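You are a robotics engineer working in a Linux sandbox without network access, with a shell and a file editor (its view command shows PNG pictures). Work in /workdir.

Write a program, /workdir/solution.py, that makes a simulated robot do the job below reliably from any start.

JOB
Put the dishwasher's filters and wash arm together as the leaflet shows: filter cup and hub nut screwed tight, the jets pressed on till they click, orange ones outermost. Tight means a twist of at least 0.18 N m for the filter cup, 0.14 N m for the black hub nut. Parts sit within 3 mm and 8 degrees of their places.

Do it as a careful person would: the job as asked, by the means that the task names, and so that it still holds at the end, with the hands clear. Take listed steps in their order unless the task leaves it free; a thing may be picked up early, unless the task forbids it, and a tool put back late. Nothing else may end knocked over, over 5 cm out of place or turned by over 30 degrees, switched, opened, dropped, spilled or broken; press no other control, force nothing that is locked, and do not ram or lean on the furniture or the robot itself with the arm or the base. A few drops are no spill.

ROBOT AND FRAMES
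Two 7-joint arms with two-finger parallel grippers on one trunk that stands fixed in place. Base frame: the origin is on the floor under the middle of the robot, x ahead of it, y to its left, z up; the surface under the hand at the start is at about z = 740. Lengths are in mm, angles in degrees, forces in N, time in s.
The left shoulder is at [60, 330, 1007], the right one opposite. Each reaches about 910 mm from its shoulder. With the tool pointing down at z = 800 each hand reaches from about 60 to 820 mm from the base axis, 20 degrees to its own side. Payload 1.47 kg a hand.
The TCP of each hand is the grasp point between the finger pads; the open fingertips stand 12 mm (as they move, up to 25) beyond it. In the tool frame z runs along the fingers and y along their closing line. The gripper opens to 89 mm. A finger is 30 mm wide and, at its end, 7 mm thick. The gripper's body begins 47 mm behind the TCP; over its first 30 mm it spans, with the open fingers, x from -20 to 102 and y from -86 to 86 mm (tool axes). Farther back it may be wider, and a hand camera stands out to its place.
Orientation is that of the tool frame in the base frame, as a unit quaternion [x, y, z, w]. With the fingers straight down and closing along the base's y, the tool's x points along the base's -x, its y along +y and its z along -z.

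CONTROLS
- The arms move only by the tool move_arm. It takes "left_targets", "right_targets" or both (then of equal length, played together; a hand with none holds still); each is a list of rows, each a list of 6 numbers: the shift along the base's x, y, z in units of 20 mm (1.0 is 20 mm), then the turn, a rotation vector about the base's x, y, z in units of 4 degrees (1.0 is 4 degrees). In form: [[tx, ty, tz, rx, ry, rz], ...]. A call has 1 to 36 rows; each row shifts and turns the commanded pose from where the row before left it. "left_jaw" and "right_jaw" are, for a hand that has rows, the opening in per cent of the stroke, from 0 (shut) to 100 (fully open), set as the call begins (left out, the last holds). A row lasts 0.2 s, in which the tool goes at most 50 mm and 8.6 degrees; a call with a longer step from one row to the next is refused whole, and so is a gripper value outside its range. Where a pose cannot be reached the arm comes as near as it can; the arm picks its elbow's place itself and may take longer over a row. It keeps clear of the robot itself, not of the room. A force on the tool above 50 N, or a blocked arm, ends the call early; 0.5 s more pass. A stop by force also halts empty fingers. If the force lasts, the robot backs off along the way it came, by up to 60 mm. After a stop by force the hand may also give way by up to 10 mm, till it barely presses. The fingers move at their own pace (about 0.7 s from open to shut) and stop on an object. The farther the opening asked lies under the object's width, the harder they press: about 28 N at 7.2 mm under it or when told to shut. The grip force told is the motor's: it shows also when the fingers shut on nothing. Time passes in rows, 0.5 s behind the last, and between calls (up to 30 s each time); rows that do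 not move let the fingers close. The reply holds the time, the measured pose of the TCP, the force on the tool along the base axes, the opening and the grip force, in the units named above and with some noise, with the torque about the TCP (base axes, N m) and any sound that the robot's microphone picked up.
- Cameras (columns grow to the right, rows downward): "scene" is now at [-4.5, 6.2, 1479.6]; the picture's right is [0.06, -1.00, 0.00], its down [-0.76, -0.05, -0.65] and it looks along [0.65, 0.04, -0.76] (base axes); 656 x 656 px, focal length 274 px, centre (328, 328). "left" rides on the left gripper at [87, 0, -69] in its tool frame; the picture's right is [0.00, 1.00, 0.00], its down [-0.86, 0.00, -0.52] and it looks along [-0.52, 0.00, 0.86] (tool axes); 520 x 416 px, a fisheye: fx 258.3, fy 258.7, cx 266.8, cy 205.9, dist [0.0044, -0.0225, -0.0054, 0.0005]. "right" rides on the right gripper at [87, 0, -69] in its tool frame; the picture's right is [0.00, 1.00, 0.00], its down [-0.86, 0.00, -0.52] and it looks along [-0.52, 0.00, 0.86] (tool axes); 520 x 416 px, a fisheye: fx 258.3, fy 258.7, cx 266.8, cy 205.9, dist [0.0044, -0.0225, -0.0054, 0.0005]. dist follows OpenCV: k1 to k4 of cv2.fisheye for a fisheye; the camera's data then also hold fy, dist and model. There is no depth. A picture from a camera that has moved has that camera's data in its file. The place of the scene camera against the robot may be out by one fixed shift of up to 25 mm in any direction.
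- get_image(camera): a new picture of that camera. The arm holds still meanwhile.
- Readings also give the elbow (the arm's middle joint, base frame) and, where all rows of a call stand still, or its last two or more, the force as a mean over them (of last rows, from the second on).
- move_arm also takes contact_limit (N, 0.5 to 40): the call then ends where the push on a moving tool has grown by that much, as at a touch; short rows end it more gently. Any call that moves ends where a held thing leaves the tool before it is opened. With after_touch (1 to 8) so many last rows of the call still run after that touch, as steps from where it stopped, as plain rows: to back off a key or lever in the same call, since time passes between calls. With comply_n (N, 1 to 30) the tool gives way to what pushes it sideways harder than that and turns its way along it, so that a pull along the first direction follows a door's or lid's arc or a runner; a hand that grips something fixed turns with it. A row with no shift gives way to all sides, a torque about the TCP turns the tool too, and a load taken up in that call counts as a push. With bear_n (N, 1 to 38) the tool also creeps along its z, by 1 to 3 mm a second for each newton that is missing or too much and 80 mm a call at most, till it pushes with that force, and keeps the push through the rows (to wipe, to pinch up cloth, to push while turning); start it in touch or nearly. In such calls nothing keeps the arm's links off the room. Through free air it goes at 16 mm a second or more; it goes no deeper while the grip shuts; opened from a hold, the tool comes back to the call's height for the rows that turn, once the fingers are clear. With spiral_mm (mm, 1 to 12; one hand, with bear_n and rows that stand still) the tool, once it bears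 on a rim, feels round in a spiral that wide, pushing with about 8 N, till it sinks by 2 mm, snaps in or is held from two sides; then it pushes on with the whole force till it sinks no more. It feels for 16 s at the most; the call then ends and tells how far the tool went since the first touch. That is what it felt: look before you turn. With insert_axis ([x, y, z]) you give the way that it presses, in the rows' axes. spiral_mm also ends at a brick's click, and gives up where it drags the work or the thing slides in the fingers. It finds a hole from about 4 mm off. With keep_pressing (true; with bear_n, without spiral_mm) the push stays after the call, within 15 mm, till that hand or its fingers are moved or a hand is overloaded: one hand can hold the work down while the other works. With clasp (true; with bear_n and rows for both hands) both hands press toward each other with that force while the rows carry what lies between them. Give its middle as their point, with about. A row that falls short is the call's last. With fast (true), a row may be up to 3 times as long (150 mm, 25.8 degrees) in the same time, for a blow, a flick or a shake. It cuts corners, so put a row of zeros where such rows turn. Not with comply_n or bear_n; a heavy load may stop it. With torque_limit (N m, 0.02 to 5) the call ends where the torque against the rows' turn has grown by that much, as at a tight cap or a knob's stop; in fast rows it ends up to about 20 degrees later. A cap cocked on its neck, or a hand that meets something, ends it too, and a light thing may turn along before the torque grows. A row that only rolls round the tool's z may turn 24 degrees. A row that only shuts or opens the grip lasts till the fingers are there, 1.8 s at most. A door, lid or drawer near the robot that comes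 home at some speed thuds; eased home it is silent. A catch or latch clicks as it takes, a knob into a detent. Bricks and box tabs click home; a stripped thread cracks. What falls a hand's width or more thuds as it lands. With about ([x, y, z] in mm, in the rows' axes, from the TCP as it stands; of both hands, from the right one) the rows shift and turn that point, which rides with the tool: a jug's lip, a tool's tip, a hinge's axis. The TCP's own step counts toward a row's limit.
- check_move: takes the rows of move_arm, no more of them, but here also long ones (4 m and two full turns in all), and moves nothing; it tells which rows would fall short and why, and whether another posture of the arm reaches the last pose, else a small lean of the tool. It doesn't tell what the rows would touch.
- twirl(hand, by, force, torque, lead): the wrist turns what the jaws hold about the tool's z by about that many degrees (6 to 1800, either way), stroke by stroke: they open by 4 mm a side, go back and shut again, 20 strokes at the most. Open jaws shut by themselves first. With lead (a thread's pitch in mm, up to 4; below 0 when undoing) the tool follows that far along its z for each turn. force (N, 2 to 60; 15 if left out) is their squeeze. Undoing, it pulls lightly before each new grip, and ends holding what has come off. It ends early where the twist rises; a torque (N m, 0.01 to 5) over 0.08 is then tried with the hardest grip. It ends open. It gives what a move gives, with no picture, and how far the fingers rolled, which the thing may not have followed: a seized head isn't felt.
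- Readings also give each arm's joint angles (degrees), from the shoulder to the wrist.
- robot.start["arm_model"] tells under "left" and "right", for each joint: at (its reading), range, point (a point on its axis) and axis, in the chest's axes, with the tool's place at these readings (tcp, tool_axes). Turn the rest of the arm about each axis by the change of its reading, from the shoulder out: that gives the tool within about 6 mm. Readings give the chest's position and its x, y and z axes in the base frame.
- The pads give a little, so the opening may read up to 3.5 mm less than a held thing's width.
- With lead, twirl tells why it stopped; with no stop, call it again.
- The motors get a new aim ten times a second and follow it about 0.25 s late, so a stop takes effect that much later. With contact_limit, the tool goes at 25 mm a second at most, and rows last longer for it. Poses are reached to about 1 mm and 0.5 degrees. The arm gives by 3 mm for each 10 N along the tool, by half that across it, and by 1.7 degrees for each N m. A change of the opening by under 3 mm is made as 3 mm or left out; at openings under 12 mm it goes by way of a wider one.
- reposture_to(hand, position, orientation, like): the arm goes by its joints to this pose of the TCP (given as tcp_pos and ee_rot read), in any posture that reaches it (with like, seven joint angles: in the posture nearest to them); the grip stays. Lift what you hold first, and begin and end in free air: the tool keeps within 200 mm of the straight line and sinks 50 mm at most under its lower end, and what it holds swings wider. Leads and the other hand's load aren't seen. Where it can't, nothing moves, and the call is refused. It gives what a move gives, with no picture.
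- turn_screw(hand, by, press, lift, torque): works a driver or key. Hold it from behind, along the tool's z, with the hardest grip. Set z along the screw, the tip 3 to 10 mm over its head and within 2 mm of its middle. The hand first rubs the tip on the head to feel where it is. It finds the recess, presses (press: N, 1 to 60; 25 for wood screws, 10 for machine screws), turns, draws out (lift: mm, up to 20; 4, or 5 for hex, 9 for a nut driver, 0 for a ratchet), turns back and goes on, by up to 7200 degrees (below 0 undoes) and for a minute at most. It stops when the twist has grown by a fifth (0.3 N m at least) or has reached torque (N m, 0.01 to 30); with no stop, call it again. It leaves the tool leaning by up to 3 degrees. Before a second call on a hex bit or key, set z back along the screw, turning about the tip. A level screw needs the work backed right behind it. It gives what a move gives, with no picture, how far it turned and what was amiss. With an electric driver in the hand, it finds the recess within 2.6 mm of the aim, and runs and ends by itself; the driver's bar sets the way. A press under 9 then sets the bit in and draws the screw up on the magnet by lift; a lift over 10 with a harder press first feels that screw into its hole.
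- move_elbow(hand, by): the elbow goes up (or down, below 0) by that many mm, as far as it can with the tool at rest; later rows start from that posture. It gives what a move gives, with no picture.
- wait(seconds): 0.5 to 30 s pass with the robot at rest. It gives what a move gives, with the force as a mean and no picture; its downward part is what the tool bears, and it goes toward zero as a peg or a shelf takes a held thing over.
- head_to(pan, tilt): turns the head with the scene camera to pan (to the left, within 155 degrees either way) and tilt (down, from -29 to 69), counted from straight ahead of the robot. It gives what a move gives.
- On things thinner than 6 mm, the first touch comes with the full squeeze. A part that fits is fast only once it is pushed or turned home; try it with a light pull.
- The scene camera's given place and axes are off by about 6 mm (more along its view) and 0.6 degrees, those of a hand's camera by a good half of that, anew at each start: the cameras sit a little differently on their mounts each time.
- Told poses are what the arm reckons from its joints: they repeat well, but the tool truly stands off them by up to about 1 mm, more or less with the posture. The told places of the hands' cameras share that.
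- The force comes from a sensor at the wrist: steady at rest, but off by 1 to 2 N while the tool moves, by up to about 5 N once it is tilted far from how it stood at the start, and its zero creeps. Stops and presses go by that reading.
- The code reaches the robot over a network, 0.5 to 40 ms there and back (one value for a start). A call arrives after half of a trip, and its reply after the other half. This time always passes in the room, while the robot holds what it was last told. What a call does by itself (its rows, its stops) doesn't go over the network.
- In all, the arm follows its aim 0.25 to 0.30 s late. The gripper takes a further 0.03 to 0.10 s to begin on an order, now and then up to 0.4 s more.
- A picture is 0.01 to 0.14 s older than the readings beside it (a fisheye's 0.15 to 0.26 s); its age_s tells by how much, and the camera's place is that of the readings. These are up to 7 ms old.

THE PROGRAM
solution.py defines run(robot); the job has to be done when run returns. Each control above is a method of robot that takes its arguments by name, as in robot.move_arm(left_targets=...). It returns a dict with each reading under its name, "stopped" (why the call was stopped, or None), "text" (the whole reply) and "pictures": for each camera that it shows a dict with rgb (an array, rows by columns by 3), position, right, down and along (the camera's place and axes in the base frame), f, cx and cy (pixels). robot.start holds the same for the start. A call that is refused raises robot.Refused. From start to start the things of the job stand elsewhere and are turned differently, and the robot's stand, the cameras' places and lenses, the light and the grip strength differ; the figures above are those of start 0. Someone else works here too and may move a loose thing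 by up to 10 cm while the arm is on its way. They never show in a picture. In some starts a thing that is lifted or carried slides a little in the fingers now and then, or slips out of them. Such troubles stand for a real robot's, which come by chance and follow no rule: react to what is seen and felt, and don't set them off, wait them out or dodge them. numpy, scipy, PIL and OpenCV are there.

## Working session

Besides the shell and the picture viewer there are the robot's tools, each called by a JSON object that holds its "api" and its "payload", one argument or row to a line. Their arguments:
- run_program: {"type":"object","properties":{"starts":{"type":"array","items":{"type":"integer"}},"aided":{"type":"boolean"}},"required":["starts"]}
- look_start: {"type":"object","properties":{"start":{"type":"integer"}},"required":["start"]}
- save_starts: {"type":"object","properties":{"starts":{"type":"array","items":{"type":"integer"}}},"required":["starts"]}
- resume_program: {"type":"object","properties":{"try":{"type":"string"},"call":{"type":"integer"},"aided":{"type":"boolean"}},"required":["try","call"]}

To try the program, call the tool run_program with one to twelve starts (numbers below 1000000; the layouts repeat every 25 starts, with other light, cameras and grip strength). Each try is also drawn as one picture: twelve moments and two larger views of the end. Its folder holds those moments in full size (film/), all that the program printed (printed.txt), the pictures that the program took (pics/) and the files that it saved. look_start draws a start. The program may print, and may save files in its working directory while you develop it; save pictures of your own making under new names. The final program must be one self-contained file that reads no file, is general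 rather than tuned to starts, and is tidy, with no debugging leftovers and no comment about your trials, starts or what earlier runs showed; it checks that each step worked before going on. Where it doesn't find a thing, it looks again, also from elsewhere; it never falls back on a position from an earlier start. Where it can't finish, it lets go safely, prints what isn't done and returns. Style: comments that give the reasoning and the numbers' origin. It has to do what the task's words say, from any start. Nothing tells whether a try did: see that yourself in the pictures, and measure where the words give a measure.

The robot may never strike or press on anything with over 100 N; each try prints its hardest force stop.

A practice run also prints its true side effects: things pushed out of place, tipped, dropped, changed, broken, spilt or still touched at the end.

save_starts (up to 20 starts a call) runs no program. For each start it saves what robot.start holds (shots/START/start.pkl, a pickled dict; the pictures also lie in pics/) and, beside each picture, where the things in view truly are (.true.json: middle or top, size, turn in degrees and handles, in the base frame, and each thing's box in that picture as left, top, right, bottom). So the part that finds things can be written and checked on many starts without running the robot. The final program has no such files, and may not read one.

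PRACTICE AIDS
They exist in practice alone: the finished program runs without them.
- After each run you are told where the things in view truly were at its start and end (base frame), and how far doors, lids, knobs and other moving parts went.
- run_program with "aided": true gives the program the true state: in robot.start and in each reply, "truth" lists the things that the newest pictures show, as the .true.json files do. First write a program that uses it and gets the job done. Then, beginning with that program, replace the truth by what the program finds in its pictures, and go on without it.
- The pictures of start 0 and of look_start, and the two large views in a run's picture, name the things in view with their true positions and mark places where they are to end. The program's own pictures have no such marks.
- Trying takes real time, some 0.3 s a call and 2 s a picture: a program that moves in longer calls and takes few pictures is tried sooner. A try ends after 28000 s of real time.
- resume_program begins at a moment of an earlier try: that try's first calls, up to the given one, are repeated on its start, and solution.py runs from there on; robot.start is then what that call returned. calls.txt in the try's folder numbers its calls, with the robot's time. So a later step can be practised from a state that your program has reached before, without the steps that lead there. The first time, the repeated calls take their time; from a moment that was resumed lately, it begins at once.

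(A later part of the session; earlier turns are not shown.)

```bash
cd /workdir; cat src/d_hand.py src/e_plan.py
```

```text
# ---------------------------------------------------------------- moving

APPROACH = 30  # the last stretch toward a part, and the first away from it, is straight


def rows(A, B, stride):
    """Equal steps from one pose to another, of that length and 8 degrees at most; 36 fill a call."""
    step = step_between(A, B)
    count = min(36, math.ceil(max(norm(step[:3]) / stride, norm(step[3:]) / 8, 1)))
    return [step / count] * count


class Arm:
    """The joints of one arm, from the model that the robot gives at the start."""

    def __init__(self, model, chest, side):
        self.side = side  # 1 is left, -1 right
        self.at = np.array(model["at"])
        self.limits = np.array(model["range"])
        self.points = np.array(model["point"]) + chest
        self.axes = np.array(model["axis"]) / norm(model["axis"], axis=1)[:, None]
        self.tcp = np.eye(4)
        self.tcp[:3, :3] = Rotation.from_matrix(np.transpose(model["tool_axes"])).as_matrix()
        self.tcp[:3, 3] = np.add(model["tcp"], chest)
        self.shoulder = self.points[0, :2]

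    def forward(self, joints):
        """The tool's pose, and how it changes with each joint (per radian)."""
        T, points, axes = np.eye(4), [], []
        for point, axis, turn in zip(self.points, self.axes, joints - self.at):
            points.append(apply(T, point))
            axes.append(T[:3, :3] @ axis)
            link = nudge([0, 0, 0, *(axis * turn)])
            link[:3, 3] = point - link[:3, :3] @ point
            T = T @ link
        T = T @ self.tcp
        return T, np.c_[np.cross(axes, T[:3, 3] - points), axes].T

    def way(self, start, end):
        """The tool's poses between two postures, about 20 mm or 7 degrees apart."""
        count = 2 + int(max(abs(end - start) / [1.7, 1.7, 1.7, 2.5, 7, 4, 7]))
        return [self.forward(joints)[0] for joints in np.linspace(start, end, count)]

    def bearing(self, point):
        x, y = point[:2] - self.shoulder
        return math.degrees(math.atan2(y, x))

    def stretch(self, point):
        return norm(point[:2] - self.shoulder)

    def solve(self, T):
        """Joints for this pose with the elbow straight up, clear of walls; else None."""
        if self.stretch(apply(T, [0, 0, -250])) < 230 or self.stretch(T[:3, 3]) > 900:  # wrist and TCP
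            return None
        bearing = self.bearing(T[:3, 3])
        joints = np.array([-self.side * bearing, 10, 0, 100, 0, 70, self.side * (yaw_of(T) - bearing) - 180])
        free = [0, 1, 3, 4, 5, 6]
        for _ in range(12):
            now, change = self.forward(joints)
            miss = step_between(now, T)
            if norm(miss) < 0.3:
                joints[6] = wrap(joints[6])
                inside = (joints > self.limits[:, 0] + 8) & (joints < self.limits[:, 1] - 8)
                # Under 36 degrees the elbow is nearly straight and the arm moves poorly.
                return joints if inside.all() and joints[3] > 36 else None
            turn = np.degrees(np.linalg.solve(change[:, free], np.r_[miss[:3], np.radians(miss[3:])]))
            joints[free] += turn * min(1, 30 / abs(turn).max())
        return None

    def drawn_in(self, T, distance):
        """The pose T, brought that much nearer to the shoulder."""
        return pose(*(self.shoulder - T[:2, 3]) / self.stretch(T[:3, 3]) * distance) @ T

    def above(self, T, z):
        """The pose T raised to z at least, and drawn in if it is out of reach there."""
        T = raised(T, max(0, z - T[2, 3]))
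        poses = (self.drawn_in(T, distance) for distance in range(0, 260, 20))
        return next((P for P in poses if self.solve(P) is not None), None)


class Hand:
    """One arm with its gripper and camera. `obstacles` gives points to keep clear of."""

    STILL = [0] * 6

    def __init__(self, robot, name, obstacles):
        self.robot, self.name, self.obstacles, self.reading = robot, name, obstacles, robot.start
        side = 1 if name == "left" else -1
        self.arm = Arm(robot.start["arm_model"][name], np.array(robot.start["chest position"]), side)
        self.camera = Camera()
        self.held = None  # the thing in the fingers
        self.grip = None  # the tool's pose in that thing's frame
        self.aim = self.pose  # what the arm was last told; it misses that by 0.3 mm, anew each time
        self.heard = ""
        # Close to its own shoulder and high up: clear of the other arm and of side walls.
        self.rest = self.rolled(270, 480, 1060, 25) if side > 0 else self.rolled(310, -370, 1060, 25)

    def rolled(self, x, y, z, roll):
        """Fingers down. At roll 0 the camera faces the shoulder, and the wrist is at its stop."""
        return tool(x, y, z, self.arm.bearing(np.array([x, y])) + self.arm.side * roll)

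    def read(self, name):
        return np.array(self.reading[f"{self.name}_{name}"])

    @property
    def pose(self):
        T = pose(*self.read("tcp_pos"))
        T[:3, :3] = Rotation.from_quat(self.read("ee_rot")).as_matrix()
        return T

    @property
    def width(self):
        return float(self.read("grip_width"))

    def call(self, control, aim, **arguments):
        """Run one control that leads to `aim`; tells whether it was stopped early."""
        before = self.width
        try:
            self.reading = getattr(self.robot, control)(**arguments)
        except self.robot.Refused as refusal:
            raise Trouble(f"the {self.name} arm refused a move: {refusal}") from None
        self.aim = self.pose if self.reading["stopped"] else aim
        self.heard += str(self.reading.get("heard") or "")
        trace(self, control, arguments)  #DBG
        if self.held:
            self.held.T = self.pose @ inv(self.grip)
            name = self.held.kind.name
            if self.width < 3 or "left the tool" in str(self.reading["stopped"]):
                self.held = None
                raise Lost(f"the {name} is no longer in the fingers")
            if self.width < before - 3:
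                raise Lost(f"the fingers have closed further on the {name}")
        return bool(self.reading["stopped"])

    def move(self, steps, width=None, **options):
        """Rows in mm and degrees. The jaws' full stroke is 88.8 mm."""
        options[f"{self.name}_targets"] = (np.array(steps) / [20, 20, 20, 4, 4, 4]).tolist()
        if width is not None:
            options[f"{self.name}_jaw"] = min(100.0, width / 0.888)
        return self.call("move_arm", functools.reduce(stepped, steps, self.aim), **options)

    def glide(self, T, stride=20, **options):
        """Straight to a pose nearby."""
        return self.move(rows(self.aim, T, stride), **options)

    def jaws(self, width):
        self.move([self.STILL], width)

    def feel(self):
        """Come to rest; gives the mean force that pushes the tool up."""
        self.call("wait", self.aim, seconds=0.5)
        return self.read("ft_force")[2]

    def bear(self, force, turn=0, line=None):
        """One step toward pushing along the tool with this force; gives the twist.

        Sideways the tool gives way, or acts as a spring of 5 N/mm that is tied to the z axis of `line`.
        """
        T = self.pose
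        stray = np.zeros(3) if line is None else apply(inv(T), line[:3, 3]) * [1, 1, 0]
        x, y, z = self.read("ft_force") @ T[:3, :3]
        ahead = 0.3 * (force + z)  # the arm gives by at least 0.3 mm/N along the tool, 0.15 across
        shift = T[:3, :3] @ ([0.15 * x, 0.15 * y, ahead] + 0.7 * stray)
        # It gives by swinging about its shoulder, 190 mm higher up, and so would slide outward.
        shift += (self.arm.drawn_in(T, ahead * 190 / self.arm.stretch(T[:3, 3])) - T)[:3, 3]
        self.move([[*shift, 0, 0, turn], self.STILL, self.STILL])
        return self.read("ft_torque")[2]

    def ease(self):
        """Take back what the arm has given under a push, so that it does not jump when it lets go."""
        self.glide(self.pose, stride=4)

    def tighten(self, twist, room):
        """Turn on in small steps till this twist is felt twice running, by `room` degrees at most.

        The sump would spin on the table from 0.15 N m on, so it is pushed down meanwhile.
        Gives the twist that was reached.
        """
        felt = [self.bear(14) for _ in range(3)]
        while min(felt[-2:]) < twist and room > 0:
            turn = np.clip(8 * (twist - felt[-1]), 0.6, 2) if felt[-1] < twist else 0
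            felt.append(self.bear(14, -turn))
            room -= turn
        note("  tighten", np.array(felt))  #DBG
        self.ease()
        return min(felt[-2:])

    def press(self, limit, line=None):
        """Push harder, by about 2 N a step, till there is a click or this force; tells whether it clicked."""
        for _ in range(30):
            force = self.read("ft_force")[2]
            if "snap" in self.heard or force > limit:
                break
            self.bear(force + 5, line=line)
            trace_press(self)  #DBG
        return "snap" in self.heard

    def check_grip(self, view):
        """See where the held part is, and allow for it if it has slid in the fingers."""
        def rate(down):
            seen = Thing(thing.kind, pose(*view.pose[:3, 1] * down) @ thing.T)
            share = fit([seen], [view], [4, 4, 4, 4, 4, 2], (4, 3, 2, 2))
            slid = norm(apply(seen.T - thing.T, thing.kind.skin), axis=1).max()
            return share - 0.01 * min(slid, 10), slid, seen.T

        thing = self.held
        share, slid, T = max(map(rate, (0, -3, 3, -6, 6)), key=lambda rated: rated[0])
        note("  inhand", thing.kind.name, share, "slid", slid, step_between(thing.T, T).reshape(2, 3).dot(self.pose[:3, :3]).ravel())  #DBG
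        if share < 0.4:
            raise Trouble(f"the {thing.kind.name} sits askew in the fingers")
        if slid > 2:  # less than that is within the error of one picture
            thing.T, self.grip = T, inv(T) @ self.pose

    def room(self, T, width, points, held=None):
        """The least gap between the points and the hand at T, with what it holds."""
        least = gap(points, T, finger_boxes(width) + HAND_BOXES)
        return min(least, gap(points, T @ inv(self.grip), held.kind.boxes)) if held else least

    def joints_for(self, T):
        joints = self.arm.solve(T)
        if joints is None:
            raise Trouble(f"the {self.name} hand does not reach {T[:3, 3].round()}")
        return joints

    def swing(self, T):
        """To a pose by the joints: along straight lines the elbow would stray."""
        if self.call("reposture_to", T, hand=self.name, position=T[:3, 3].tolist(), like=self.joints_for(T).tolist(),
                     orientation=Rotation.from_matrix(T[:3, :3]).as_quat().tolist()):
            raise Trouble(f"the {self.name} arm was stopped on its way")

    def fly(self, goal):
        """Take the empty hand to the goal, over whatever is in the way."""
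        def room(T):
            return min(self.room(T, self.width, points), 2 * (T[2, 3] - 30 - TABLE))

        if norm(step_between(self.pose, goal)) < 2:
            return
        points, now = self.obstacles(), self.read("joint angles")
        # The arm's model is good to 6 mm, and its path between two poses is not promised.
        offset = pose(*(self.pose - self.arm.forward(now)[0])[:3, 3])
        needed = min(20, room(self.pose), room(goal), room(offset @ goal)) - 2
        for z in range(760, 1100, 30):
            stops = [self.arm.above(T, z) for T in (self.pose, goal) if T[2, 3] < z] + [goal]
            if any(T is None for T in stops):
                continue
            joints = [now, *map(self.joints_for, stops)]
            if all(room(offset @ T) >= needed for leg in zip(joints, joints[1:]) for T in self.arm.way(*leg)):
                for T in stops:
                    self.swing(T)
                return
        raise Trouble(f"the {self.name} hand has no clear way to {goal[:3, 3].round()}")

    def carry(self, goal):
        """Take the held part there slowly and no higher than need be, so that a fall would be a small one."""
        def lowest_safe(T):
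            floor = T[2, 3] + TABLE + APPROACH - self.held.kind.lowest(T @ inv(self.grip))
            rooms = {}
            for z in np.arange(floor, floor + 170, 8):
                rooms[z] = self.room(raised(T, z - T[2, 3]), self.width, points, self.held)
                if rooms[z] > 15:
                    break
            if max(rooms.values()) < 3:
                raise Trouble(f"the {self.held.kind.name} cannot be carried to {goal[:3, 3].round()}")
            return max(rooms, key=rooms.get)

        points = self.obstacles([self.held])
        way = self.arm.way(self.read("joint angles"), self.joints_for(goal))
        way[0] = self.pose
        heights = ndimage.maximum_filter1d([lowest_safe(T) for T in way], 5)
        stops = [self.arm.above(raised(T, -300), z) for T, z in zip(way, heights)]
        for T in stops[:-1:2] + stops[-1:] + [goal]:  # hops of 40 mm leave the arm no time to gain speed
            if T is not None and norm(step_between(self.aim, T)) > 1:
                self.swing(T)
        note("  carried", len(stops), "top", heights.max())  #DBG

    def look(self):
        self.feel()  # the picture is up to 0.26 s old, so the arm has to be at rest first
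        picture = self.robot.get_image(camera=self.name)["pictures"][self.name]
        keep(self, picture)  #DBG
        return View(self.camera, picture, self.pose, self.width)

    def look_round(self, point, z, rolls=(60, 180, 300)):
        """Pictures from all sides of a point: errors of the camera's place then cancel."""
        points, views = self.obstacles(), []
        turned = self.arm.side * (yaw_of(self.pose) - self.arm.bearing(self.pose[:3, 3])) % 360
        for roll in sorted(rolls, reverse=bool(turned > 180)):
            for rise, back in sorted(itertools.product(range(0, 200, 20), range(0, 150, 30)), key=sum):
                T = self.arm.above(self.arm.drawn_in(self.rolled(*point[:2], z, roll), back), z + rise)
                if T is not None and self.room(T, self.width, points) > 22:
                    self.fly(T)
                    views.append(self.look())
                    break
        return views


# ---------------------------------------------------------------- planning

# Where a part is taken: the place along its x, the height of the fingertips and of the
# top of the gripped faces above its foot, and its width there.
Hold = collections.namedtuple("Hold", "x tips top width")
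HOLDS = {SUMP: Hold(SPINDLE, 53, 74, 24.6), SCREEN: Hold(TAB, 4.5, 20, 36), CUP: Hold(0, 31.5, 40, 47),
         STRAINER: Hold(0, 17.8, 28.7, 7.4), RING: Hold(0, 1.5, 8.4, 27.5), WASH_ARM: Hold(0, 2.5, 14, 44),
         NUT: Hold(0, 3.5, 18.5, 31.8), YELLOW_JET: Hold(0, 4, 14.6, 17.8), ORANGE_JET: Hold(0, 4, 14.6, 21.8)}
ARM_ENDS = [Hold(x, 1.5, 14, 26.6) for x in (120, -120)]  # for drawing it in from afar
OPENING = 12  # the jaws open this much wider than the part

Grasp = collections.namedtuple("Grasp", "cost hand hold T")


def tool_at(T, hold, turn, lean=0, bearing=0):
    """The tool's pose for taking a part at T, leaning toward a bearing; None if it leans too far to pinch it."""
    bearing -= yaw_of(T)
    frame = pose(yaw=bearing, pitch=-lean) @ pose(yaw=turn - bearing, pitch=180)
    dip = abs(frame[2, :2]) @ [15, (hold.width + OPENING) / 2 + 7]  # of the tips' lowest corner
    if hold.tips + dip + abs(frame[2, 1]) * hold.width / 2 > hold.top - 3.5:
        return None
    return T @ pose(hold.x, 0, hold.tips + dip) @ frame @ pose(z=-fingertip(hold.width))


def turns_of(kind):
    """The ways of holding it: across a tab or bar from either side, a round part anyhow."""
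    return range(0, 360, 180 if kind.period and kind is not SUMP else 15)


def strain(hand, T, width, points, rise=APPROACH):
    """How awkward it is for the hand to work at T: about 0 to 3, inf if it cannot."""
    room = hand.room(T, width, points)
    fingers, body = (apply(T, corners(boxes))[:, 2].min() - TABLE for boxes in (finger_boxes(width), HAND_BOXES))
    joints = hand.arm.solve(T) if room > 3 and fingers > 0 and body > 8 else None
    if joints is None or hand.arm.solve(raised(T, rise)) is None:
        return math.inf
    stretch = hand.arm.stretch(T[:3, 3])
    wrist = max(0, abs(joints[6]) - 120) / 60 + max(0, abs(joints[4]) - 30) / 30
    return max(0, 15 - room) / 6 + wrist + max(0, stretch - 550, 350 - stretch) / 150


def best_grasp(hand, kind, T, points, turns=None, lean=0, hold=None):
    hold, grasps = hold or HOLDS[kind], [Grasp(math.inf, hand, hold, None)]
    for turn in turns or turns_of(kind):
        P = tool_at(T, hold, turn, lean, hand.arm.bearing(T[:3, 3]))
        if P is not None:
            askew = 10 * abs(P[:3, 1] @ T[:3, 2])  # leaning sideways, the fingers would cock the part
            grasps.append(Grasp(strain(hand, P, hold.width + OPENING, points) + askew, hand, hold, P))
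    return min(grasps, key=lambda grasp: grasp.cost)


def upright_grasp(hands, thing, points):
    """The best grasp by either hand, leaning no more than the reach calls for."""
    holds = [HOLDS[thing.kind]] + (ARM_ENDS if thing.kind is WASH_ARM else [])
    for lean in range(0, 29, 4):
        grasp = min((best_grasp(hand, thing.kind, thing.T, points, lean=lean, hold=hold)
                     for hand in hands for hold in holds), key=lambda g: g.cost + abs(g.hold.x) / 100)
        if grasp.cost < math.inf:
            break
    return grasp


# The gripper's body keeps 15 mm over the table between these leans; the first lowers the camera.
LEANS = (10, -62)


def fallen_grasp(hands, thing, points):
    """The best grasp of a fallen part, and the lean at which to set it down again.

    With its top toward the camera, leaning back raises that. Any other grasp only serves to get it clear.
    """
    kind, options = thing.kind, []
    x, y, z = thing.T[:3, 2]
    ahead = math.degrees(math.atan2(-y, -x))
    turns = range(0, 360, 15) if z < -0.99 else (0, -9, 9, 180) + ((90, -90) if abs(z) < 0.15 else ())
    waist = apply(thing.T, kind.waist)
    for turn, lean, tips in itertools.product(turns, (LEANS[0], -10, -30), (kind.lowest(thing.T) + 1.5, waist[2] - 5)):
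        T = tool(*waist, ahead + turn, lean) @ pose(8)  # 7 mm from the pads' corner that will end lowest
        hold = Hold(0, 0, 0, np.ptp(apply(inv(T) @ thing.T, kind.skin)[:, 1]))
        T = T @ pose(z=(tips - apply(T, [np.sign(lean) * 15, 0, fingertip(hold.width)])[2]) / T[2, 2])
        rights = lean == LEANS[0] and (z < -0.99 or abs(turn) < 10)
        end = max(LEANS[1], lean - tilt_of(thing.T)) if rights else lean
        price = 3 * abs(T[:2, 1] @ [x, y]) + 6 * (not rights) + (tips - TABLE) / 10
        options += [(Grasp(strain(hand, T, hold.width + OPENING, points) + price, hand, hold, T), end) for hand in hands]
    return min(options, key=lambda option: option[0].cost)


def free_turning(hand, T, width, points):
    """How far the tool at T can turn clockwise, and the other way, in steps of 5 degrees."""
    def reach(way):
        for turn in range(5, 185, 5):
            P = T @ pose(yaw=way * turn)  # the tool's z points down
            joints = hand.arm.solve(P)
            if joints is None or abs(joints[6] - start[6]) > turn + 20 or hand.room(P, width, points) < 3:
                return turn - 5
        return 180

    start = hand.arm.solve(T)
    return reach(1), reach(-1)
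```

```bash
cd /workdir; sed -n 1,340p src/f_job.py
```

```text
# ---------------------------------------------------------------- the job

LOOSE_PARTS = [SCREEN, WASH_ARM, CUP, STRAINER, RING, YELLOW_JET, YELLOW_JET, ORANGE_JET, ORANGE_JET, NUT]
# Places on the sump: x, then the height of the part's foot as it passes over the rim or the
# spindle, where it comes to rest when set on, and where it ends.
Seat = collections.namedtuple("Seat", "x over rest end")
SEATS = {SCREEN: Seat(0, 112, 40, 40), CUP: Seat(WELL, 42.2, 18.2, 14), STRAINER: Seat(WELL, 54, 40, 40),
         RING: Seat(SPINDLE, 112, 74, 74), WASH_ARM: Seat(SPINDLE, 112, 82.7, 82.7),
         NUT: Seat(SPINDLE, 112, 110.9, 98.5)}
# The pitch of each thread, and the twist to tighten to: the task's least with a margin.
THREADS = {CUP: (4, 0.18 + 0.12), NUT: (2, 0.14 + 0.10)}
# The parts have about 0.8 mm of play in their seats; these are the offsets at which to feel for one.
SEARCH = [np.zeros(2)] + [apply(pose(yaw=yaw + 30 * radius), [radius, 0, 0])[:2]
                          for radius in (1, 2) for yaw in (0, 180, 120, 300, 240, 60)]
PLAY = 5  # the wash arm rocks by this angle on its hub, which takes an outer peg 10 mm down


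class Job:
    def __init__(self, robot):
        self.hands = [Hand(robot, name, self.obstacles) for name in ("left", "right")]
        self.sump = self.leaflet = None
        self.loose, self.mounted = [], []
        self.seen_by = None  # the hand whose pictures gave the unit's place
        self.jets = {}  # the jet on each peg
        self.clicked = set()  # the pegs on which one has clicked
        self.fence = np.zeros((0, 3))
        self.table = None  # its near right and far left corner

    def things(self, without=()):
        return [t for t in [self.leaflet, self.sump, *self.mounted, *self.loose] if t and t not in without]

    def obstacles(self, without=()):
        return np.vstack([self.fence] + [apply(t.T, t.kind.skin) for t in self.things(without)])

    def use(self, hand):
        """Take the other hand out of this one's way."""
        for other in self.hands:
            if other is not hand:
                other.fly(other.rest)
        return hand

    # ---- finding things

    def sweep(self, shift=0):
        """Pictures of the whole table from 290 mm above it, where nothing is in the way."""
        views = []
        for hand, (outer, inner) in zip(self.hands, ((420, 120), (-350, -90))):
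            self.use(hand).jaws(88.8)
            for x, y in ((400, outer), (640, outer), (640, inner), (400, inner)):
                views += hand.look_round((x - shift, y + shift), 1030, (30 + shift, 150 + shift, 270 + shift))
        return views

    def get_bearings(self):
        """Learn the table, the leaflet and the cameras, then find the parts."""
        views, self.sump, self.loose = self.sweep(), None, []
        middle = at_height(np.mgrid[380:700:10, -350:420:10].reshape(2, -1).T, TABLE)
        for hand in self.hands:
            hand.camera.table = np.median(np.vstack([
                view.pick(view.shades(), view.project(middle[view.is_open(middle)]))
                for view in views if view.camera is hand.camera]), 0)
        patches = ndimage.label(ndimage.binary_opening(plan_view(views, TABLE, ["table"])[0] > 0.5, iterations=4))[0]
        cells = np.argwhere(patches == np.bincount(patches[patches > 0]).argmax())
        self.table = np.array([(XS[i], YS[j]) for i, j in (cells.min(0), cells.max(0))])
        # A wall may stand close beside the table.
        self.fence = np.array(list(itertools.product(range(90, 1100, 25), self.table[:, 1] + [-45, 45],
                                                     range(740, 1200, 25))))
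        self.leaflet = next((Thing(LEAFLET, T) for T in candidates(LEAFLET, views, LEAFLET.colours)), None)
        for kind in [SUMP] + LOOSE_PARTS:  # by colour alone, which is good enough to calibrate by
            self.loose += [Thing(kind, T) for T in candidates(kind, views, kind.colours, self.things())[:1]]
        for hand in reversed(self.hands):
            large = [t.T[:3, 3] for t in self.loose if t.kind.radius > 30] or [np.array([500, 0])]
            spot = min(large, key=hand.arm.stretch)
            views += self.use(hand).look_round(spot, 950, (30, 120, 210, 300))
            views += hand.look_round(spot, 890, (60, 150, 240, 330))
            share = fit(self.loose, [view for view in views if view.camera is hand.camera], [5, 5, 0, 0, 0, 5], camera=hand.camera)
            note("calibrated", hand.name, share, step_between(np.eye(4), hand.camera.mount))  #DBG
        self.loose = []
        self.take_stock(views)

    def take_stock(self, views):
        """Find the sump and all parts that are not on it yet; look again if one is missing."""
        wanted = list(LOOSE_PARTS)
        for thing in self.mounted:
            wanted.remove(thing.kind)
        self.loose = []
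        for again in (True, False):
            self.find_sump(views)
            for search in (find, self.find_close):
                for kind in list(wanted):
                    thing = search(kind, views, self.things())
                    if thing:
                        self.loose.append(thing)
                        wanted.remove(kind)
            if not (again and wanted):
                break
            views = views + self.sweep(45)
        note("stock", [(t.kind.name, where(t.T), round(tilt_of(t.T))) for t in self.things()], "missing", [k.name for k in wanted])  #DBG

    def find_close(self, kind, views, known):
        """Take a close look at the unit, and at the patches of the part's colour."""
        seat = SEATS.get(kind, SEATS[NUT])
        for T in [self.sump.T @ pose(seat.x, 0, seat.rest)] + candidates(kind, views, kind.colours, known)[:2]:
            close = self.use(self.nearest_hand(T)).look_round(T[:3, 3], TABLE + 175, range(30, 360, 60))
            thing = close and (find(kind, close, known) or find_perched(kind, close, known, T))
            if thing:
                return thing
        return None

    def find_sump(self, views):
        """Where it was last, its outline may be half hidden by what has fallen on it."""
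        colours = SUMP.colours + [colour for thing in self.mounted for colour in thing.kind.colours]
        guesses = [(T, GOOD_FIT) for T in candidates(SUMP, views, colours, self.things([self.sump] + self.mounted))[:3]]
        for T, least in [(self.sump.T, GOOD_FIT), *guesses, (self.sump.T, FAIR_FIT)] if self.sump else guesses:
            tries = [self.carried_to(T @ pose(yaw=yaw)) for yaw in (0, 180)]
            mark = min(1, len(self.mounted))  # the screen if it is on, else the sump
            shares = [fit([unit[mark]], views, ON_TABLE, others=unit[mark + 1:]) for unit in tries]
            if max(shares) > least:
                T = tries[np.argmax(shares)][mark].T
                self.put_sump(T @ inv(self.mounted[0].T) @ self.sump.T if mark else T)
                return
        raise Trouble("the sump is nowhere to be seen")

    def carried_to(self, T):
        """The sump and what is on it, as they would be with the sump at T."""
        return [Thing(SUMP, T)] + [Thing(t.kind, T @ inv(self.sump.T) @ t.T) for t in self.mounted]

    def put_sump(self, T):
        self.sump = self.sump or Thing(SUMP, T)
        for thing, moved in zip([self.sump] + self.mounted, self.carried_to(T)):
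            thing.T = moved.T

    def measure(self, thing, views, slack=ON_TABLE, least=GOOD_FIT):
        """Where the views show this thing, if it is still near its known place."""
        seen = Thing(thing.kind, thing.T)
        share = fit([seen], views, slack, others=self.things([thing]))
        note("  measure", thing.kind.name, len(views), share, where(seen.T), "change", step_between(thing.T, seen.T))  #DBG
        if share < least:
            raise Lost(f"the {thing.kind.name} is not where it was")
        return seen.T

    def measure_sump(self, views):
        """The screen, once it is on, has the clearer outline; the spindle then corrects for its play."""
        if not self.mounted:
            return self.measure(self.sump, views)
        screen = self.mounted[0]
        sump, *unit = self.carried_to(self.measure(screen, views) @ inv(screen.T) @ self.sump.T)
        share = fit([sump], views, [0.5, 0.5, 0.2, 0, 0, 0.2], (2, 2), unit)
        note("  sump", share, where(sump.T), "spindle", apply(sump.T, [SPINDLE, 0, 0]), "screen", step_between(np.eye(4), inv(sump.T) @ unit[0].T))  #DBG
        return sump.T

    def locate(self, hand, thing):
        """Measure a loose part from all sides; once more if it was not in the middle of the pictures."""
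        hold, others = HOLDS[thing.kind], self.things([thing])
        for _ in range(2):
            x, y, z = apply(thing.T, [hold.x, 0, 0])
            views = self.use(hand).look_round((x, y), z + hold.top + 65)
            seen = (find(thing.kind, views, others, [pose(*thing.middle) if thing.fallen else thing.T])
                    or find_perched(thing.kind, views, others, thing.T))
            if not seen:
                raise Lost(f"the {thing.kind.name} is not where it was")
            note("  locate", thing.kind.name, where(seen.T), "tilt", tilt_of(seen.T), "moved", apart(seen.T, thing.T))  #DBG
            before, thing.T = thing.T, seen.T
            if apart(before, thing.T) < 25:
                return

    # ---- taking and setting down

    def reach_round(self, thing, grasp):
        """Bring the open fingers down on both sides of the thing."""
        hand = self.use(grasp.hand)
        if grasp.cost == math.inf:
            raise Trouble(f"the {hand.name} hand cannot take the {thing.kind.name} where it is")
        hand.jaws(grasp.hold.width + OPENING)
        hand.fly(grasp.T @ pose(z=-APPROACH))
        if hand.glide(grasp.T, stride=5, contact_limit=5):
            raise Lost(f"the fingers met something on their way to the {thing.kind.name}")

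    def pinch(self, thing, grasp):
        grasp.hand.jaws(0)
        grasp.hand.feel()
        if abs(grasp.hand.width - grasp.hold.width) > 3.5:
            raise Lost(f"the fingers closed to {grasp.hand.width:.0f} mm on the {thing.kind.name}")

    def take(self, thing, grasp):
        hand = grasp.hand
        self.reach_round(thing, grasp)
        if apart(self.measure(thing, [hand.look()], [5, 5, 0, 0, 0, 2], FAIR_FIT), thing.T) > 2.5:
            raise Trouble(f"the {thing.kind.name} has been moved")
        self.pinch(thing, grasp)
        # The jaws have drawn the part into their middle and turned it square to them.
        ahead = apply(inv(hand.pose), grasp.T[:3, 3]) * [1, 0, 1]
        hand.held, hand.grip = thing, inv(thing.T) @ grasp.T @ pose(*-ahead)
        thing.T = hand.pose @ inv(hand.grip)
        note("  taken", thing.kind.name, "width", hand.width, "off", ahead)  #DBG
        hand.glide(raised(hand.pose, APPROACH), stride=8)

    def let_go(self, hand, rise=APPROACH, width=0):
        hand.held = None
        hand.jaws(max(hand.width, width) + OPENING)
        hand.glide(raised(hand.pose, rise), stride=10)

    def set_down(self, hand, T):
        """Put the held thing on the table, with the tool at T."""
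        thing = hand.held
        hand.carry(raised(T, APPROACH))
        hand.glide(raised(T, -6), stride=3, contact_limit=4 + abs(hand.feel()))  # till its weight is off the hand
        self.let_go(hand, width=HOLDS[thing.kind].width)
        thing.T = T @ inv(hand.grip)

    def roomy(self, T):
        """Whether the gripper's body, which reaches 135 mm from its axis, could turn freely at T."""
        points = self.obstacles(self.loose)
        return norm(points[points[:, 2] > TABLE + 50, :2] - T[:2, 3], axis=1).min() > 140

    def place_for(self, thing, hand, grip, suits):
        """The tool's pose for putting a thing, held so, on the nearest free place that suits."""
        points, width = self.obstacles([thing]), max(hand.width, HOLDS[thing.kind].width) + OPENING
        low, high = self.table + [[thing.kind.radius + 60], [-thing.kind.radius - 60]]
        places = np.mgrid[max(low[0], 260):720:20, low[1]:high[1]:20].reshape(2, -1).T
        for x, y in sorted(places, key=lambda place: norm(place - thing.T[:2, 3])):
            for yaw in sorted(range(-180, 180, 30), key=abs):
                T = pose(x, y, TABLE, yaw_of(thing.T) + yaw)
                if gap(points, T, thing.kind.boxes) > 25 and strain(hand, T @ grip, width, points) < 1.5 and suits(T):
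                    return T @ grip
        raise Trouble(f"there is no free place for the {thing.kind.name}")

    def any_grasp(self, thing, hands):
        """A grasp for moving the thing on the table, and the tool's pose in the frame of its new place."""
        points = self.obstacles([thing])
        if tilt_of(thing.T) < 50 or not thing.kind.tilts:
            grasp = upright_grasp(hands, thing, points)
            if grasp.cost < math.inf:
                return grasp, inv(thing.T) @ grasp.T
            if not (thing.fallen and thing.kind.tilts):
                return grasp, None
        grasp, lean = fallen_grasp(hands, thing, points)
        end = tool(0, 0, 0, 0, lean)
        return grasp, raised(end, -thing.kind.lowest(end @ inv(grasp.T) @ thing.T))

    def shift(self, thing, suits):
        """Move a thing to the nearest free place that suits.

        One that has fallen over is turned toward upright as far as the hand can lean; its weight does the rest.
        """
        grasp, _ = self.any_grasp(thing, self.hands)
        hand, fallen = grasp.hand if grasp.cost < math.inf else self.nearest_hand(thing.T), thing.fallen
        self.locate(hand, thing)
        if fallen and not thing.fallen:
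            return
        grasp, grip = self.any_grasp(thing, [hand])
        if grasp.cost == math.inf:
            raise Trouble(f"the {thing.kind.name} cannot be taken where it is")
        T = self.place_for(thing, hand, grip, self.roomy if thing.fallen else suits)
        note("shift", thing.kind.name, hand.name, tilt_of(thing.T), where(thing.T), "to", where(T), "leans", 180 - tilt_of(grasp.T), 180 - tilt_of(T))  #DBG
        self.take(thing, grasp)
        self.set_down(hand, T)
        self.locate(hand, thing)

    def uncover(self, kind):
        """Where the wash arm bars the way to a part of this kind, turn it aside and fetch that out."""
        arm = self.on_sump(WASH_ARM)
        for thing in [t for t in self.loose if arm and t.kind is kind and apart(t.T, arm.T) < 240]:
            if self.any_grasp(thing, self.hands)[0].cost == math.inf:
                x, y = (thing.T - arm.T)[:2, 3]
                self.turn_arm(math.degrees(math.atan2(y, x)) + 90, 180, 15)
                self.shift(thing, self.roomy)

    # ---- the steps

    def handy(self, T):
        """Whether the unit can be built with the sump at T."""
        work = apply(T, [(SPINDLE + INNER_PEG, 0, 0), (WELL, 0, 0), (SPINDLE - OUTER_PEG, 0, 0)])
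        # Beyond 650 mm the arm is too soft for pressing.
        if not any(all(300 < hand.arm.stretch(point) < 650 for point in work) for hand in self.hands):
            return False
        hub = T @ pose(SPINDLE)
        walls = self.obstacles(self.loose + [self.sump])
        if norm(walls[walls[:, 2] > TABLE + 70, :2] - hub[:2, 3], axis=1).min() < WASH_ARM.radius + 25:
            return False
        # The nut and the jets have to be taken from beside the mounted wash arm.
        late = np.array([t.T[:3, 3] for t in self.loose if t.kind in (NUT, YELLOW_JET, ORANGE_JET)]).reshape(-1, 3)
        return gap(late, hub, WASH_ARM.boxes) > 40

    def ready_sump(self):
        if not self.handy(self.sump.T):
            self.shift(self.sump, self.handy)

    def plan(self, thing, T, seat, over):
        """The best way to take a thing from T to a seat: its cost, the grasp, the tool's turn there."""
        points, hold, plans = self.obstacles([thing]), HOLDS[thing.kind], []
        for hand in self.hands:
            # The screen has to be held the same way round at both ends; the others are symmetric.
            # A jet is pinched across the wash arm: else it could cock and spin the arm away.
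            for turns in ([0], [180]) if thing.kind is SCREEN else [turns_of(thing.kind if thing.kind in SEATS else WASH_ARM)]:
                cost, turn = min((strain(hand, tool_at(seat, hold, turn), hold.width + OPENING, points, over + 20), turn)
                                 for turn in turns)
                if cost < math.inf:
                    grasp = best_grasp(hand, thing.kind, T, points, turns if thing.kind is SCREEN else None)
                    plans.append((grasp.cost + 2 * cost, grasp, turn))
        if not plans:
            raise Trouble(f"neither hand reaches the seat of the {thing.kind.name}")
        return min(plans, key=lambda plan: plan[0])

    def fetch(self, kind, seat, over):
        """Take up a part of this kind for a seat, which has to be approached from `over` above."""
        def handy(T):
            near = any(330 < hand.arm.stretch(apply(T, [HOLDS[kind].x, 0, 0])) < 660 for hand in self.hands
                       if hand.arm.stretch(seat[:3, 3]) < 700)
            return near and self.plan(thing, T, seat, over)[1].cost < 1.5

        spares = [thing for thing in self.loose if thing.kind is kind]
        if not spares:
            raise Lost(f"no {kind.name} is to be seen")
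        thing = min(spares, key=lambda t: (t.fallen, self.plan(t, t.T, seat, over)[0]))
        if kind is STRAINER:  # which way its bar lies shows only from close by
            self.locate(self.nearest_hand(thing.T), thing)
        for _ in range(6):
            cost, grasp, turn = self.plan(thing, thing.T, seat, over)
            if thing.fallen or cost == math.inf:
                self.shift(thing, handy)
            else:
                note("fetch", kind.name, grasp.hand.name, "turn", turn)  #DBG
                # Each hand has its own errors, and they change with its place: it has to see the seat itself.
                if self.seen_by is not grasp.hand or kind not in SEATS:
                    self.locate_unit(grasp.hand, seat[:3, 3])
                self.locate(grasp.hand, thing)
                grasp = best_grasp(grasp.hand, kind, thing.T, self.obstacles([thing]), [turn] if kind is SCREEN else None)
                if grasp.cost < math.inf and not thing.fallen:
                    thing.T = thing.T @ pose(yaw=yaw_of(grasp.T) - yaw_of(thing.T) - turn)  # held as the seat asks
                    self.take(thing, grasp)
                    return grasp.hand, thing
        raise Trouble(f"the {kind.name} cannot be brought into a position to be taken")

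    def hover(self, hand, T):
        """Bring the held part over T, and see how it sits in the fingers and that the unit is still there."""
        hand.carry(raised(T, 18) @ hand.grip)
        view = hand.look()
        hand.check_grip(view)
```

```bash
cd /workdir; sed -n 341,660p src/f_job.py; cat dev/hooks.py dev/drop.py
```

```text
        base = self.on_sump(WASH_ARM) or self.on_sump(SCREEN) or self.sump
        share = fit([Thing(base.kind, base.T)], [view], [2, 2, 1, 0, 0, 1], (4, 3, 2), self.things([base]))
        note("  base", base.kind.name, share)  #DBG
        if share < FAIR_FIT:
            raise Trouble(f"the {base.kind.name} has moved")
        hand.glide(raised(T, 6) @ hand.grip, stride=5, contact_limit=4)

    def feel_in(self, hand, goal, within):
        """Lower the held part to the tool's pose `goal`. Where it lands on a rim, it is lifted and tried
        beside the place where it went deepest. Tells whether it went in."""
        centre, deepest, offsets = [0, 0], math.inf, list(SEARCH)
        while offsets:
            x, y = centre + offsets.pop(0)
            hand.glide(pose(x, y, (hand.pose - goal)[2, 3] + 3) @ goal, stride=3)
            hand.glide(pose(x, y, -4) @ goal, stride=2, contact_limit=4)
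            *landed, short = (hand.pose - goal)[:3, 3]
            note("  seated", hand.held.kind.name, x, y, "off", (hand.pose - goal)[:3, 3], "F", hand.read("ft_force"))  #DBG
            if short < within:
                return True
            if short < deepest - 1.2:
                centre, deepest, offsets = landed, short, list(SEARCH[1:])
        return False

    def set_on(self, kind):
        """Bring a part onto its seat, or onto the start of its thread, and keep hold of it."""
        seat = SEATS[kind]
        hand, thing = self.fetch(kind, self.sump.T @ pose(seat.x, 0, seat.end), seat.over - seat.end)
        rest, fall = self.sump.T @ pose(seat.x, 0, seat.rest), seat.over - seat.rest
        self.hover(hand, raised(rest, fall))
        # A part on a rim stays 14 mm short or more; one that has slid in the fingers, a few.
        if not self.feel_in(hand, rest @ hand.grip, np.clip(fall / 2, 2.5, 7)):
            hand.glide(raised(rest, fall + 18) @ hand.grip, stride=5)
            raise Trouble(f"the {kind.name} does not go into its seat")
        hand.held, thing.T = None, rest
        self.book(thing)
        return hand

    def book(self, thing):
        self.loose.remove(thing)
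        self.mounted.append(thing)

    def take_again(self, thing):
        """Grip a part that is on the sump already, without lifting it."""
        hand = self.nearest_hand(thing.T)
        thing.T = self.measure(thing, self.locate_unit(hand), [1, 1, 5, 1, 1, 0])
        grasp = best_grasp(hand, thing.kind, thing.T, self.obstacles([thing]))
        self.reach_round(thing, grasp)
        self.pinch(thing, grasp)
        return hand

    def mount(self, kind):
        """Put a part on the sump, screw it tight if it has a thread, and see that it sits."""
        seat = SEATS[kind]
        for thing in self.loose:
            if thing.kind is kind and thing.sits_in(self.sump.T @ pose(seat.x, 0, seat.rest)):
                self.book(thing)  # it has slipped into its seat
        self.uncover(kind)
        hand = None if self.on_sump(kind) else self.set_on(kind)
        thing = self.on_sump(kind)
        if kind in THREADS:
            if hand and abs(hand.grip[2, 3] - tool_at(np.eye(4), HOLDS[kind], 0)[2, 3]) > 2:
                self.let_go(hand)  # it has slid too far to be turned in this grip
                hand = None
            hand = hand or self.take_again(thing)
            self.screw(hand, thing)
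            thing.T = self.sump.T @ pose(seat.x, 0, seat.end)
        if hand:
            self.let_go(hand)
        views = self.locate_unit(hand or self.nearest_hand(thing.T))
        self.check_seat(thing, self.sump.T @ pose(seat.x, 0, seat.end), views, fast=kind in THREADS)

    def check_seat(self, thing, seat, views, fast):
        """See that a part sits. One that does not, and is not made fast, counts as loose again."""
        seen = Thing(thing.kind, thing.T)
        share = fit([seen], views, [2, 2, 2, 2, 2, 3], others=self.things([thing]))
        note("  CHECK", thing.kind.name, step_between(np.eye(4), inv(seat) @ seen.T), share)  #DBG
        if share < GOOD_FIT or not seen.sits_in(seat):
            if fast:
                raise Trouble(f"the {thing.kind.name} is not home")
            self.unbook(thing)

    def unbook(self, thing):
        self.mounted.remove(thing)
        self.loose.append(thing)
        self.jets = {x: jet for x, jet in self.jets.items() if jet is not thing}
        raise Lost(f"the {thing.kind.name} does not sit in its place")

    def screw(self, hand, thing):
        """Turn the gripped part clockwise, stroke by stroke, till it is tight."""
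        (pitch, tight), hold = THREADS[thing.kind], HOLDS[thing.kind]
        end = self.sump.T[2, 3] + SEATS[thing.kind].end
        start, depth, opening = hand.aim, thing.T[2, 3] - end, hold.width + 9
        points = self.obstacles([thing])
        ahead, back = free_turning(hand, raised(start, -depth), opening, points[points[:, 2] > end + hold.tips])
        note("  screw range", ahead, back)  #DBG
        if ahead + back < 30:
            raise Trouble(f"the hand has no room to turn the {thing.kind.name}")
        expected, turned, roll, snug = depth / pitch * 360, 0, 0, False
        while turned < expected + 720:
            if roll > ahead - 15:
                hand.jaws(opening)
                count = math.ceil((roll + back) / 22)
                mend = raised(start, -min(depth, pitch * turned / 360))[:3, 3] - hand.aim[:3, 3]
                hand.move([np.r_[mend, 0, 0, roll + back] / count] * count)
                hand.jaws(0)
                roll = -back
            before, fast = hand.pose, expected - 180 - turned
            if snug:
                twist = hand.tighten(tight, min(ahead - roll, 50))
                if twist >= tight:
                    return
                snug = twist > 0.1  # else the thread had only rubbed
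            else:  # a stop comes 0.25 s late, so the last half turn is slow
                stroke, stride = (min(ahead - roll, fast), 15) if fast > 15 else (min(ahead - roll, 108), 3)
                count, sink = math.ceil(stroke / stride), pitch / 360 * (turned < expected)
                snug = hand.move([np.array([0, 0, -sink, 0, 0, -1]) * stroke / count] * count, torque_limit=0.08)
                note("  stroke", round(turned), round(stroke), hand.pose[:3, 3] - start[:3, 3], hand.read("ft_force"), hand.read("ft_torque"), snug)  #DBG
            gone = (yaw_of(before) - yaw_of(hand.pose) + 15) % 360 - 15
            turned, roll = turned + max(gone, 5), roll + gone
        raise Trouble(f"the {thing.kind.name} does not come tight")

    def locate_unit(self, hand, point=None):
        """Measure the sump and the wash arm in pictures from all sides of the spindle, or of a point."""
        point = apply(self.sump.T, [SPINDLE, 0, 0]) if point is None else point
        views = self.use(hand).look_round(point, 900)
        self.put_sump(self.measure_sump(views))
        arm = self.on_sump(WASH_ARM)
        if arm:
            for turns in [0], range(-88, 90, 4):  # it spins freely
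                seen, share = best_fit(WASH_ARM, [arm.T @ pose(yaw=turn) for turn in turns], views,
                                       self.things([arm]), [1, 1, 1, 0, 0, 10])
                if share > 0.7:
                    break
            if share < GOOD_FIT:
                raise Lost("the wash arm is not to be seen on the spindle")
            note("  arm", share, where(seen.T), step_between(arm.T, seen.T))  #DBG
            self.put_arm(seen.T)
        self.seen_by = hand
        return views

    def put_arm(self, T):
        moved = T @ inv(self.on_sump(WASH_ARM).T)
        for thing in self.mounted:
            if thing.kind in (WASH_ARM, YELLOW_JET, ORANGE_JET):
                thing.T = moved @ thing.T

    def on_sump(self, kind):
        return next((thing for thing in self.mounted if thing.kind is kind), None)

    def nearest_hand(self, T):
        return min(self.hands, key=lambda hand: abs(hand.arm.stretch(T[:3, 3]) - 450))

    def line_up(self, end, within=2):
        """Turn the wash arm along the sump, with this end (1 or -1 on its x) over the well."""
        self.turn_arm(yaw_of(self.sump.T) + 90 * (1 + end), 360, within)

    def turn_arm(self, yaw, period, within):
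        """Turn the wash arm by its hub to this bearing, or to one a whole period from it."""
        arm, hold = self.on_sump(WASH_ARM), HOLDS[WASH_ARM]
        hand, opening = self.nearest_hand(arm.T), hold.width + OPENING
        if not self.seen_by:
            self.locate_unit(hand)
        for _ in range(5):
            # A half turn goes clockwise, the way that cannot undo the nut.
            turn = wrap(yaw - yaw_of(arm.T) + period / 6, period) - period / 6
            if abs(turn) < within:
                return
            points, options = self.obstacles([arm]), []
            for grasp in (best_grasp(hand, WASH_ARM, arm.T, points, [way]) for way in (0, 180)):
                if grasp.cost < math.inf:
                    ahead, back = free_turning(hand, grasp.T, opening, self.obstacles([arm, *self.jets.values()]))
                    options.append((float(np.clip(turn, -ahead, back)), grasp))
            turn, grasp = max(options, key=lambda option: abs(option[0]), default=(0, None))
            if not turn:
                raise Trouble("the hand cannot turn the wash arm")
            self.reach_round(arm, grasp)
            self.pinch(arm, grasp)
            count = math.ceil(abs(turn) / 10)
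            hand.move([[0, 0, 0, 0, 0, turn / count]] * count)
            self.put_arm(arm.T @ pose(yaw=yaw_of(hand.pose) - yaw_of(grasp.T)))
            self.let_go(hand)
            self.locate_unit(hand)
        raise Trouble("the wash arm does not stay as it is turned")

    def peg(self, x):
        """The seat of the jet at x on the wash arm."""
        return self.on_sump(WASH_ARM).T @ pose(x, 0, 14)

    def rocked(self, x, tilt):
        """How the wash arm moves when the peg at x is pushed down."""
        hub = self.on_sump(WASH_ARM).T @ pose(z=14)
        return hub @ pose(pitch=np.sign(x) * tilt) @ inv(hub)

    def rock_down(self, hand, x, touch):
        """Come down to the pose `touch` over a peg, then follow that peg till it bears."""
        hand.heard = ""
        for step in range(PLAY + 9):
            T = self.rocked(x, min(step, PLAY)) @ raised(touch, min(0, PLAY - step))
            if hand.glide(T, stride=3, contact_limit=6) or hand.feel() > 2.5:
                note("  rock", step, hand.read("ft_force"))  #DBG
                return
        hand.glide(raised(touch, APPROACH), stride=5)
        raise Trouble("the peg is not where it was")

    def start_jet(self, kind, x):
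        """Set a jet on a peg, and press it as hard as the grip allows: it slides from 21 N on."""
        hand, thing = self.fetch(kind, self.peg(x), 9)
        self.hover(hand, raised(self.peg(x), 9))
        checkpoint(self, f"press{x:.0f}", hand)  #DBG
        for along, across in (0, 0), (-2, 0), (2, 0), (0, -2), (0, 2):  # the peg's tip leads it in from 2 mm off
            touch = self.peg(x) @ pose(along, across, 7.5) @ hand.grip
            self.rock_down(hand, x, touch)
            for _ in range(4):  # lightly, so that the hand follows the peg's lead before the jet cocks
                hand.bear(8)
            hand.press(9)
            # By now a jet that is on its peg stands lower than this pose, one on the peg's rim 1 to 2 mm higher.
            proud = (hand.pose - self.rocked(x, PLAY) @ touch)[2, 3]
            note("  proud", proud, hand.read("ft_force"), "off", apply(inv(self.rocked(x, PLAY) @ touch), hand.pose[:3, 3]))  #DBG
            if proud < 0.6:
                if hand.press(18, hand.pose):
                    self.clicked.add(x)
                hand.ease()
                self.book(thing)
                self.jets[x], thing.T = thing, raised(self.peg(x), 4)
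                return self.let_go(hand)
            hand.ease()
            hand.glide(raised(touch, 6), stride=3)
        hand.glide(raised(touch, APPROACH), stride=5)
        raise Trouble(f"the {kind.name} does not find its peg")

    def drive_jet(self, hand, x):
        """Press on a jet's top with the shut fingertips."""
        jet, points = self.jets[x], self.obstacles([self.jets[x]])
        top = self.peg(x) @ pose(z=6 + HOLDS[jet.kind].top + fingertip(0))
        touch = min((top @ tool(0, 0, 0, turn) for turn in range(0, 360, 30)),
                    key=lambda T: strain(hand, raised(T, -5), 0, points))
        hand.jaws(0)
        hand.fly(raised(touch, APPROACH))
        self.rock_down(hand, x, touch)
        if hand.press(36):
            self.clicked.add(x)
        hand.ease()
        hand.glide(raised(hand.pose, APPROACH), stride=5)
        hand.jaws(40)

    def press_jet(self, kind, x):
        """Press a jet onto the wash arm's peg at x till it clicks, and see that it sits."""
        self.uncover(kind)
        self.line_up(np.sign(x) if kind is ORANGE_JET else -1, 10)
        if x not in self.jets:
            self.start_jet(kind, x)
        jet = self.jets[x]
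        hand = self.nearest_hand(jet.T)
        views = self.locate_unit(hand, self.peg(x)[:3, 3])
        if x not in self.clicked:
            middle = apply(self.peg(x), [(0, 0, 8)])
            if sum(view.shows(kind.colours, view.project(middle))[0] for view in views) < len(views) / 2:
                self.unbook(jet)
            self.drive_jet(hand, x)
            views = self.locate_unit(hand, self.peg(x)[:3, 3])
        jet.T = self.peg(x)
        self.check_seat(jet, jet.T, views, fast=x in self.clicked)

    def persist(self, step, *arguments):
        """Carry out a step; where it goes wrong, free the hands, look again and repeat it."""
        lost = False
        for _ in range(8):
            try:
                self.free_hands()
                if lost and step != self.park:
                    self.take_stock(self.sweep())
                return step(*arguments)
            except Trouble as trouble:
                print(f"Trying again: {trouble}.")
                note("TROUBLE", trouble)  #DBG
                lost, self.seen_by = isinstance(trouble, Lost), None
        raise Trouble("it went wrong too often")

    def free_hands(self):
        for hand in self.hands:
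            if hand.held:
                level = pose(*hand.held.T[:2, 3], hand.held.kind.lowest(hand.held.T), yaw_of(hand.held.T))
                self.set_down(hand, self.place_for(hand.held, hand, inv(level) @ hand.pose, self.roomy))
            elif hand.room(hand.pose, hand.width, self.obstacles()) < 20:
                self.let_go(hand, 45)

    def park(self):
        for hand in self.hands:
            hand.fly(hand.rest)

    def steps(self):
        """The leaflet's order."""
        return [("find the parts", self.get_bearings), ("place the sump", self.ready_sump),
                *[(f"mount the {kind.name}", self.mount, kind) for kind in SEATS],
                ("press on the first yellow jet", self.press_jet, YELLOW_JET, -INNER_PEG),
                ("press on the second yellow jet", self.press_jet, YELLOW_JET, INNER_PEG),
                ("press on the first orange jet", self.press_jet, ORANGE_JET, -OUTER_PEG),
                ("press on the second orange jet", self.press_jet, ORANGE_JET, OUTER_PEG),
                ("turn the wash arm along the sump", self.line_up, 1)]

    def run(self, steps):
        try:
            while steps:
                checkpoint(self, f"{13 - len(steps)}")  #DBG
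                self.persist(*steps[0][1:])
                steps.pop(0)
            print("The unit is put together.")
        except Trouble as trouble:
            print(f"Giving up, as {trouble}. Still to do: {', '.join(step[0] for step in steps)}.")
        try:
            self.persist(self.park)
        except Trouble as trouble:
            print(f"The hands are not parked, as {trouble}.")


def run(robot):
    job = Job(robot)
    job.run(job.steps())


import pickle, time
np.set_printoptions(suppress=True, linewidth=220, precision=2)
_log = open('log.txt', 'w'); _trace = open('trace.txt', 'w'); _state = dict(t=0, n=0, pics=[])
def _fmt(a):
    if isinstance(a, (float, np.floating)): return f'{a:.2f}'
    return str(a)
def note(*a):
    line = f"{_state['t']:6.1f} " + ' '.join(map(_fmt, a))
    for f in (_log, _trace): print(line, file=f, flush=True)
def where(T): return f'({T[0,3]:.1f},{T[1,3]:.1f},{T[2,3]:.1f};{yaw_of(T):.1f})'
def trace(hand, control, arguments):
    r = hand.reading; _state['t'] = r['t']
    a = {k: (np.round(np.sum(v, 0) * [20, 20, 20, 4, 4, 4], 1).tolist() if k.endswith('targets') else v) for k, v in arguments.items() if k not in ('hand', 'like', 'orientation', 'position')}
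    print(f"{r['t']:6.1f}   > {hand.name[0]} {control[:4]} {list(a.values())} {where(hand.pose)} e{(hand.pose - hand.aim)[:3, 3].round(1).tolist()} F{hand.read('ft_force').tolist()} T{hand.read('ft_torque').tolist()} w{hand.width} {(r['stopped'] or '')[:70]} {r.get('heard') or ''}", file=_trace, flush=True)
    if r.get('heard'): note('HEARD', r['heard'])
def trace_press(h): print('         press', h.read('ft_force'), h.read('tcp_pos'), h.heard, file=_trace)
def keep(hand, picture):
    _state['n'] += 1
    print(f"         pic {_state['n']}", file=_trace)
    pickle.dump(dict(hand=hand.name, pic=picture, T=hand.pose, width=hand.width, mount=hand.camera.mount, table=hand.camera.table, held=hand.held and (hand.held.kind.name, hand.held.T), t=_state['t']), open(f"v{_state['n']:03d}.pkl", 'wb'))
_KINDS = {k.name: k for k in [SUMP, LEAFLET] + LOOSE_PARTS}
def checkpoint(job, name, hand=None):
    note('CHECKPOINT', name)
    if not job.sump: return
    pack = lambda ts: [(t.kind.name, t.T) for t in ts if t]
    pickle.dump(dict(fixed=pack([job.sump, job.leaflet]), loose=pack(job.loose), mounted=pack(job.mounted), fence=job.fence, jets={x: job.mounted.index(t) for x, t in job.jets.items()}, clicked=job.clicked, table=job.table,
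        cams=[(h.camera.mount, h.camera.table) for h in job.hands], model=job.hands[0].robot.start['arm_model'], t=_state['t'], hand=hand and (job.hands.index(hand), job.loose.index(hand.held), hand.grip)), open(f"cp_{name.split()[-1]}.pkl", 'wb'))
def restore(robot, path):
    d = pickle.load(open(path, 'rb')); robot.start['arm_model'] = d['model']; job = Job(robot)
    un = lambda ts: [Thing(_KINDS[n], T) for n, T in ts]
    job.sump, job.leaflet = un(d['fixed']); job.loose = un(d['loose']); job.mounted = un(d['mounted']); job.fence = d['fence']; job.table = d['table']; job.jets = {x: job.mounted[i] for x, i in d.get('jets', {}).items()}; job.clicked = d.get('clicked', set())
    for h, (m, t) in zip(job.hands, d['cams']): h.camera.mount = m; h.camera.table = t
    if d['hand']:
        h = job.active = job.hands[d['hand'][0]]; h.held = job.loose[d['hand'][1]]; h.grip = d['hand'][2]
    return job


DROPS = {k: 1 for k in LOOSE_PARTS}
_hover = Job.hover
def _drop_hover(self, hand, T):
    thing = hand.held
    if DROPS.get(thing.kind):
        DROPS[thing.kind] -= 1
        rng = np.random.default_rng(int(abs(hand.robot.start['left_tcp_pos'][0]) * 10) + 1000 * LOOSE_PARTS.index(thing.kind) + int(hand.camera.table[2] * 1e4))
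        goal = raised(T, 18) @ hand.grip
        way = (hand.pose - goal)[:2, 3]; way /= norm(way)
        off = rng.choice([0, rng.uniform(3, 20), rng.uniform(20, 45), rng.uniform(45, 80)])
        P = pose(*way * off) @ goal
        while hand.room(P, hand.width, self.obstacles([thing]), thing) < 12: P = raised(P, 5)
        hand.carry(P)
        note('DROP', thing.kind.name, 'off', off, where(thing.T)); print(f'[drop {thing.kind.name} {off:.0f}]', end=' ')
        hand.held = None; hand.jaws(hand.width + 25); hand.feel(); hand.held = thing; hand.jaws(0)
    _hover(self, hand, T)
Job.hover = _drop_hover
```

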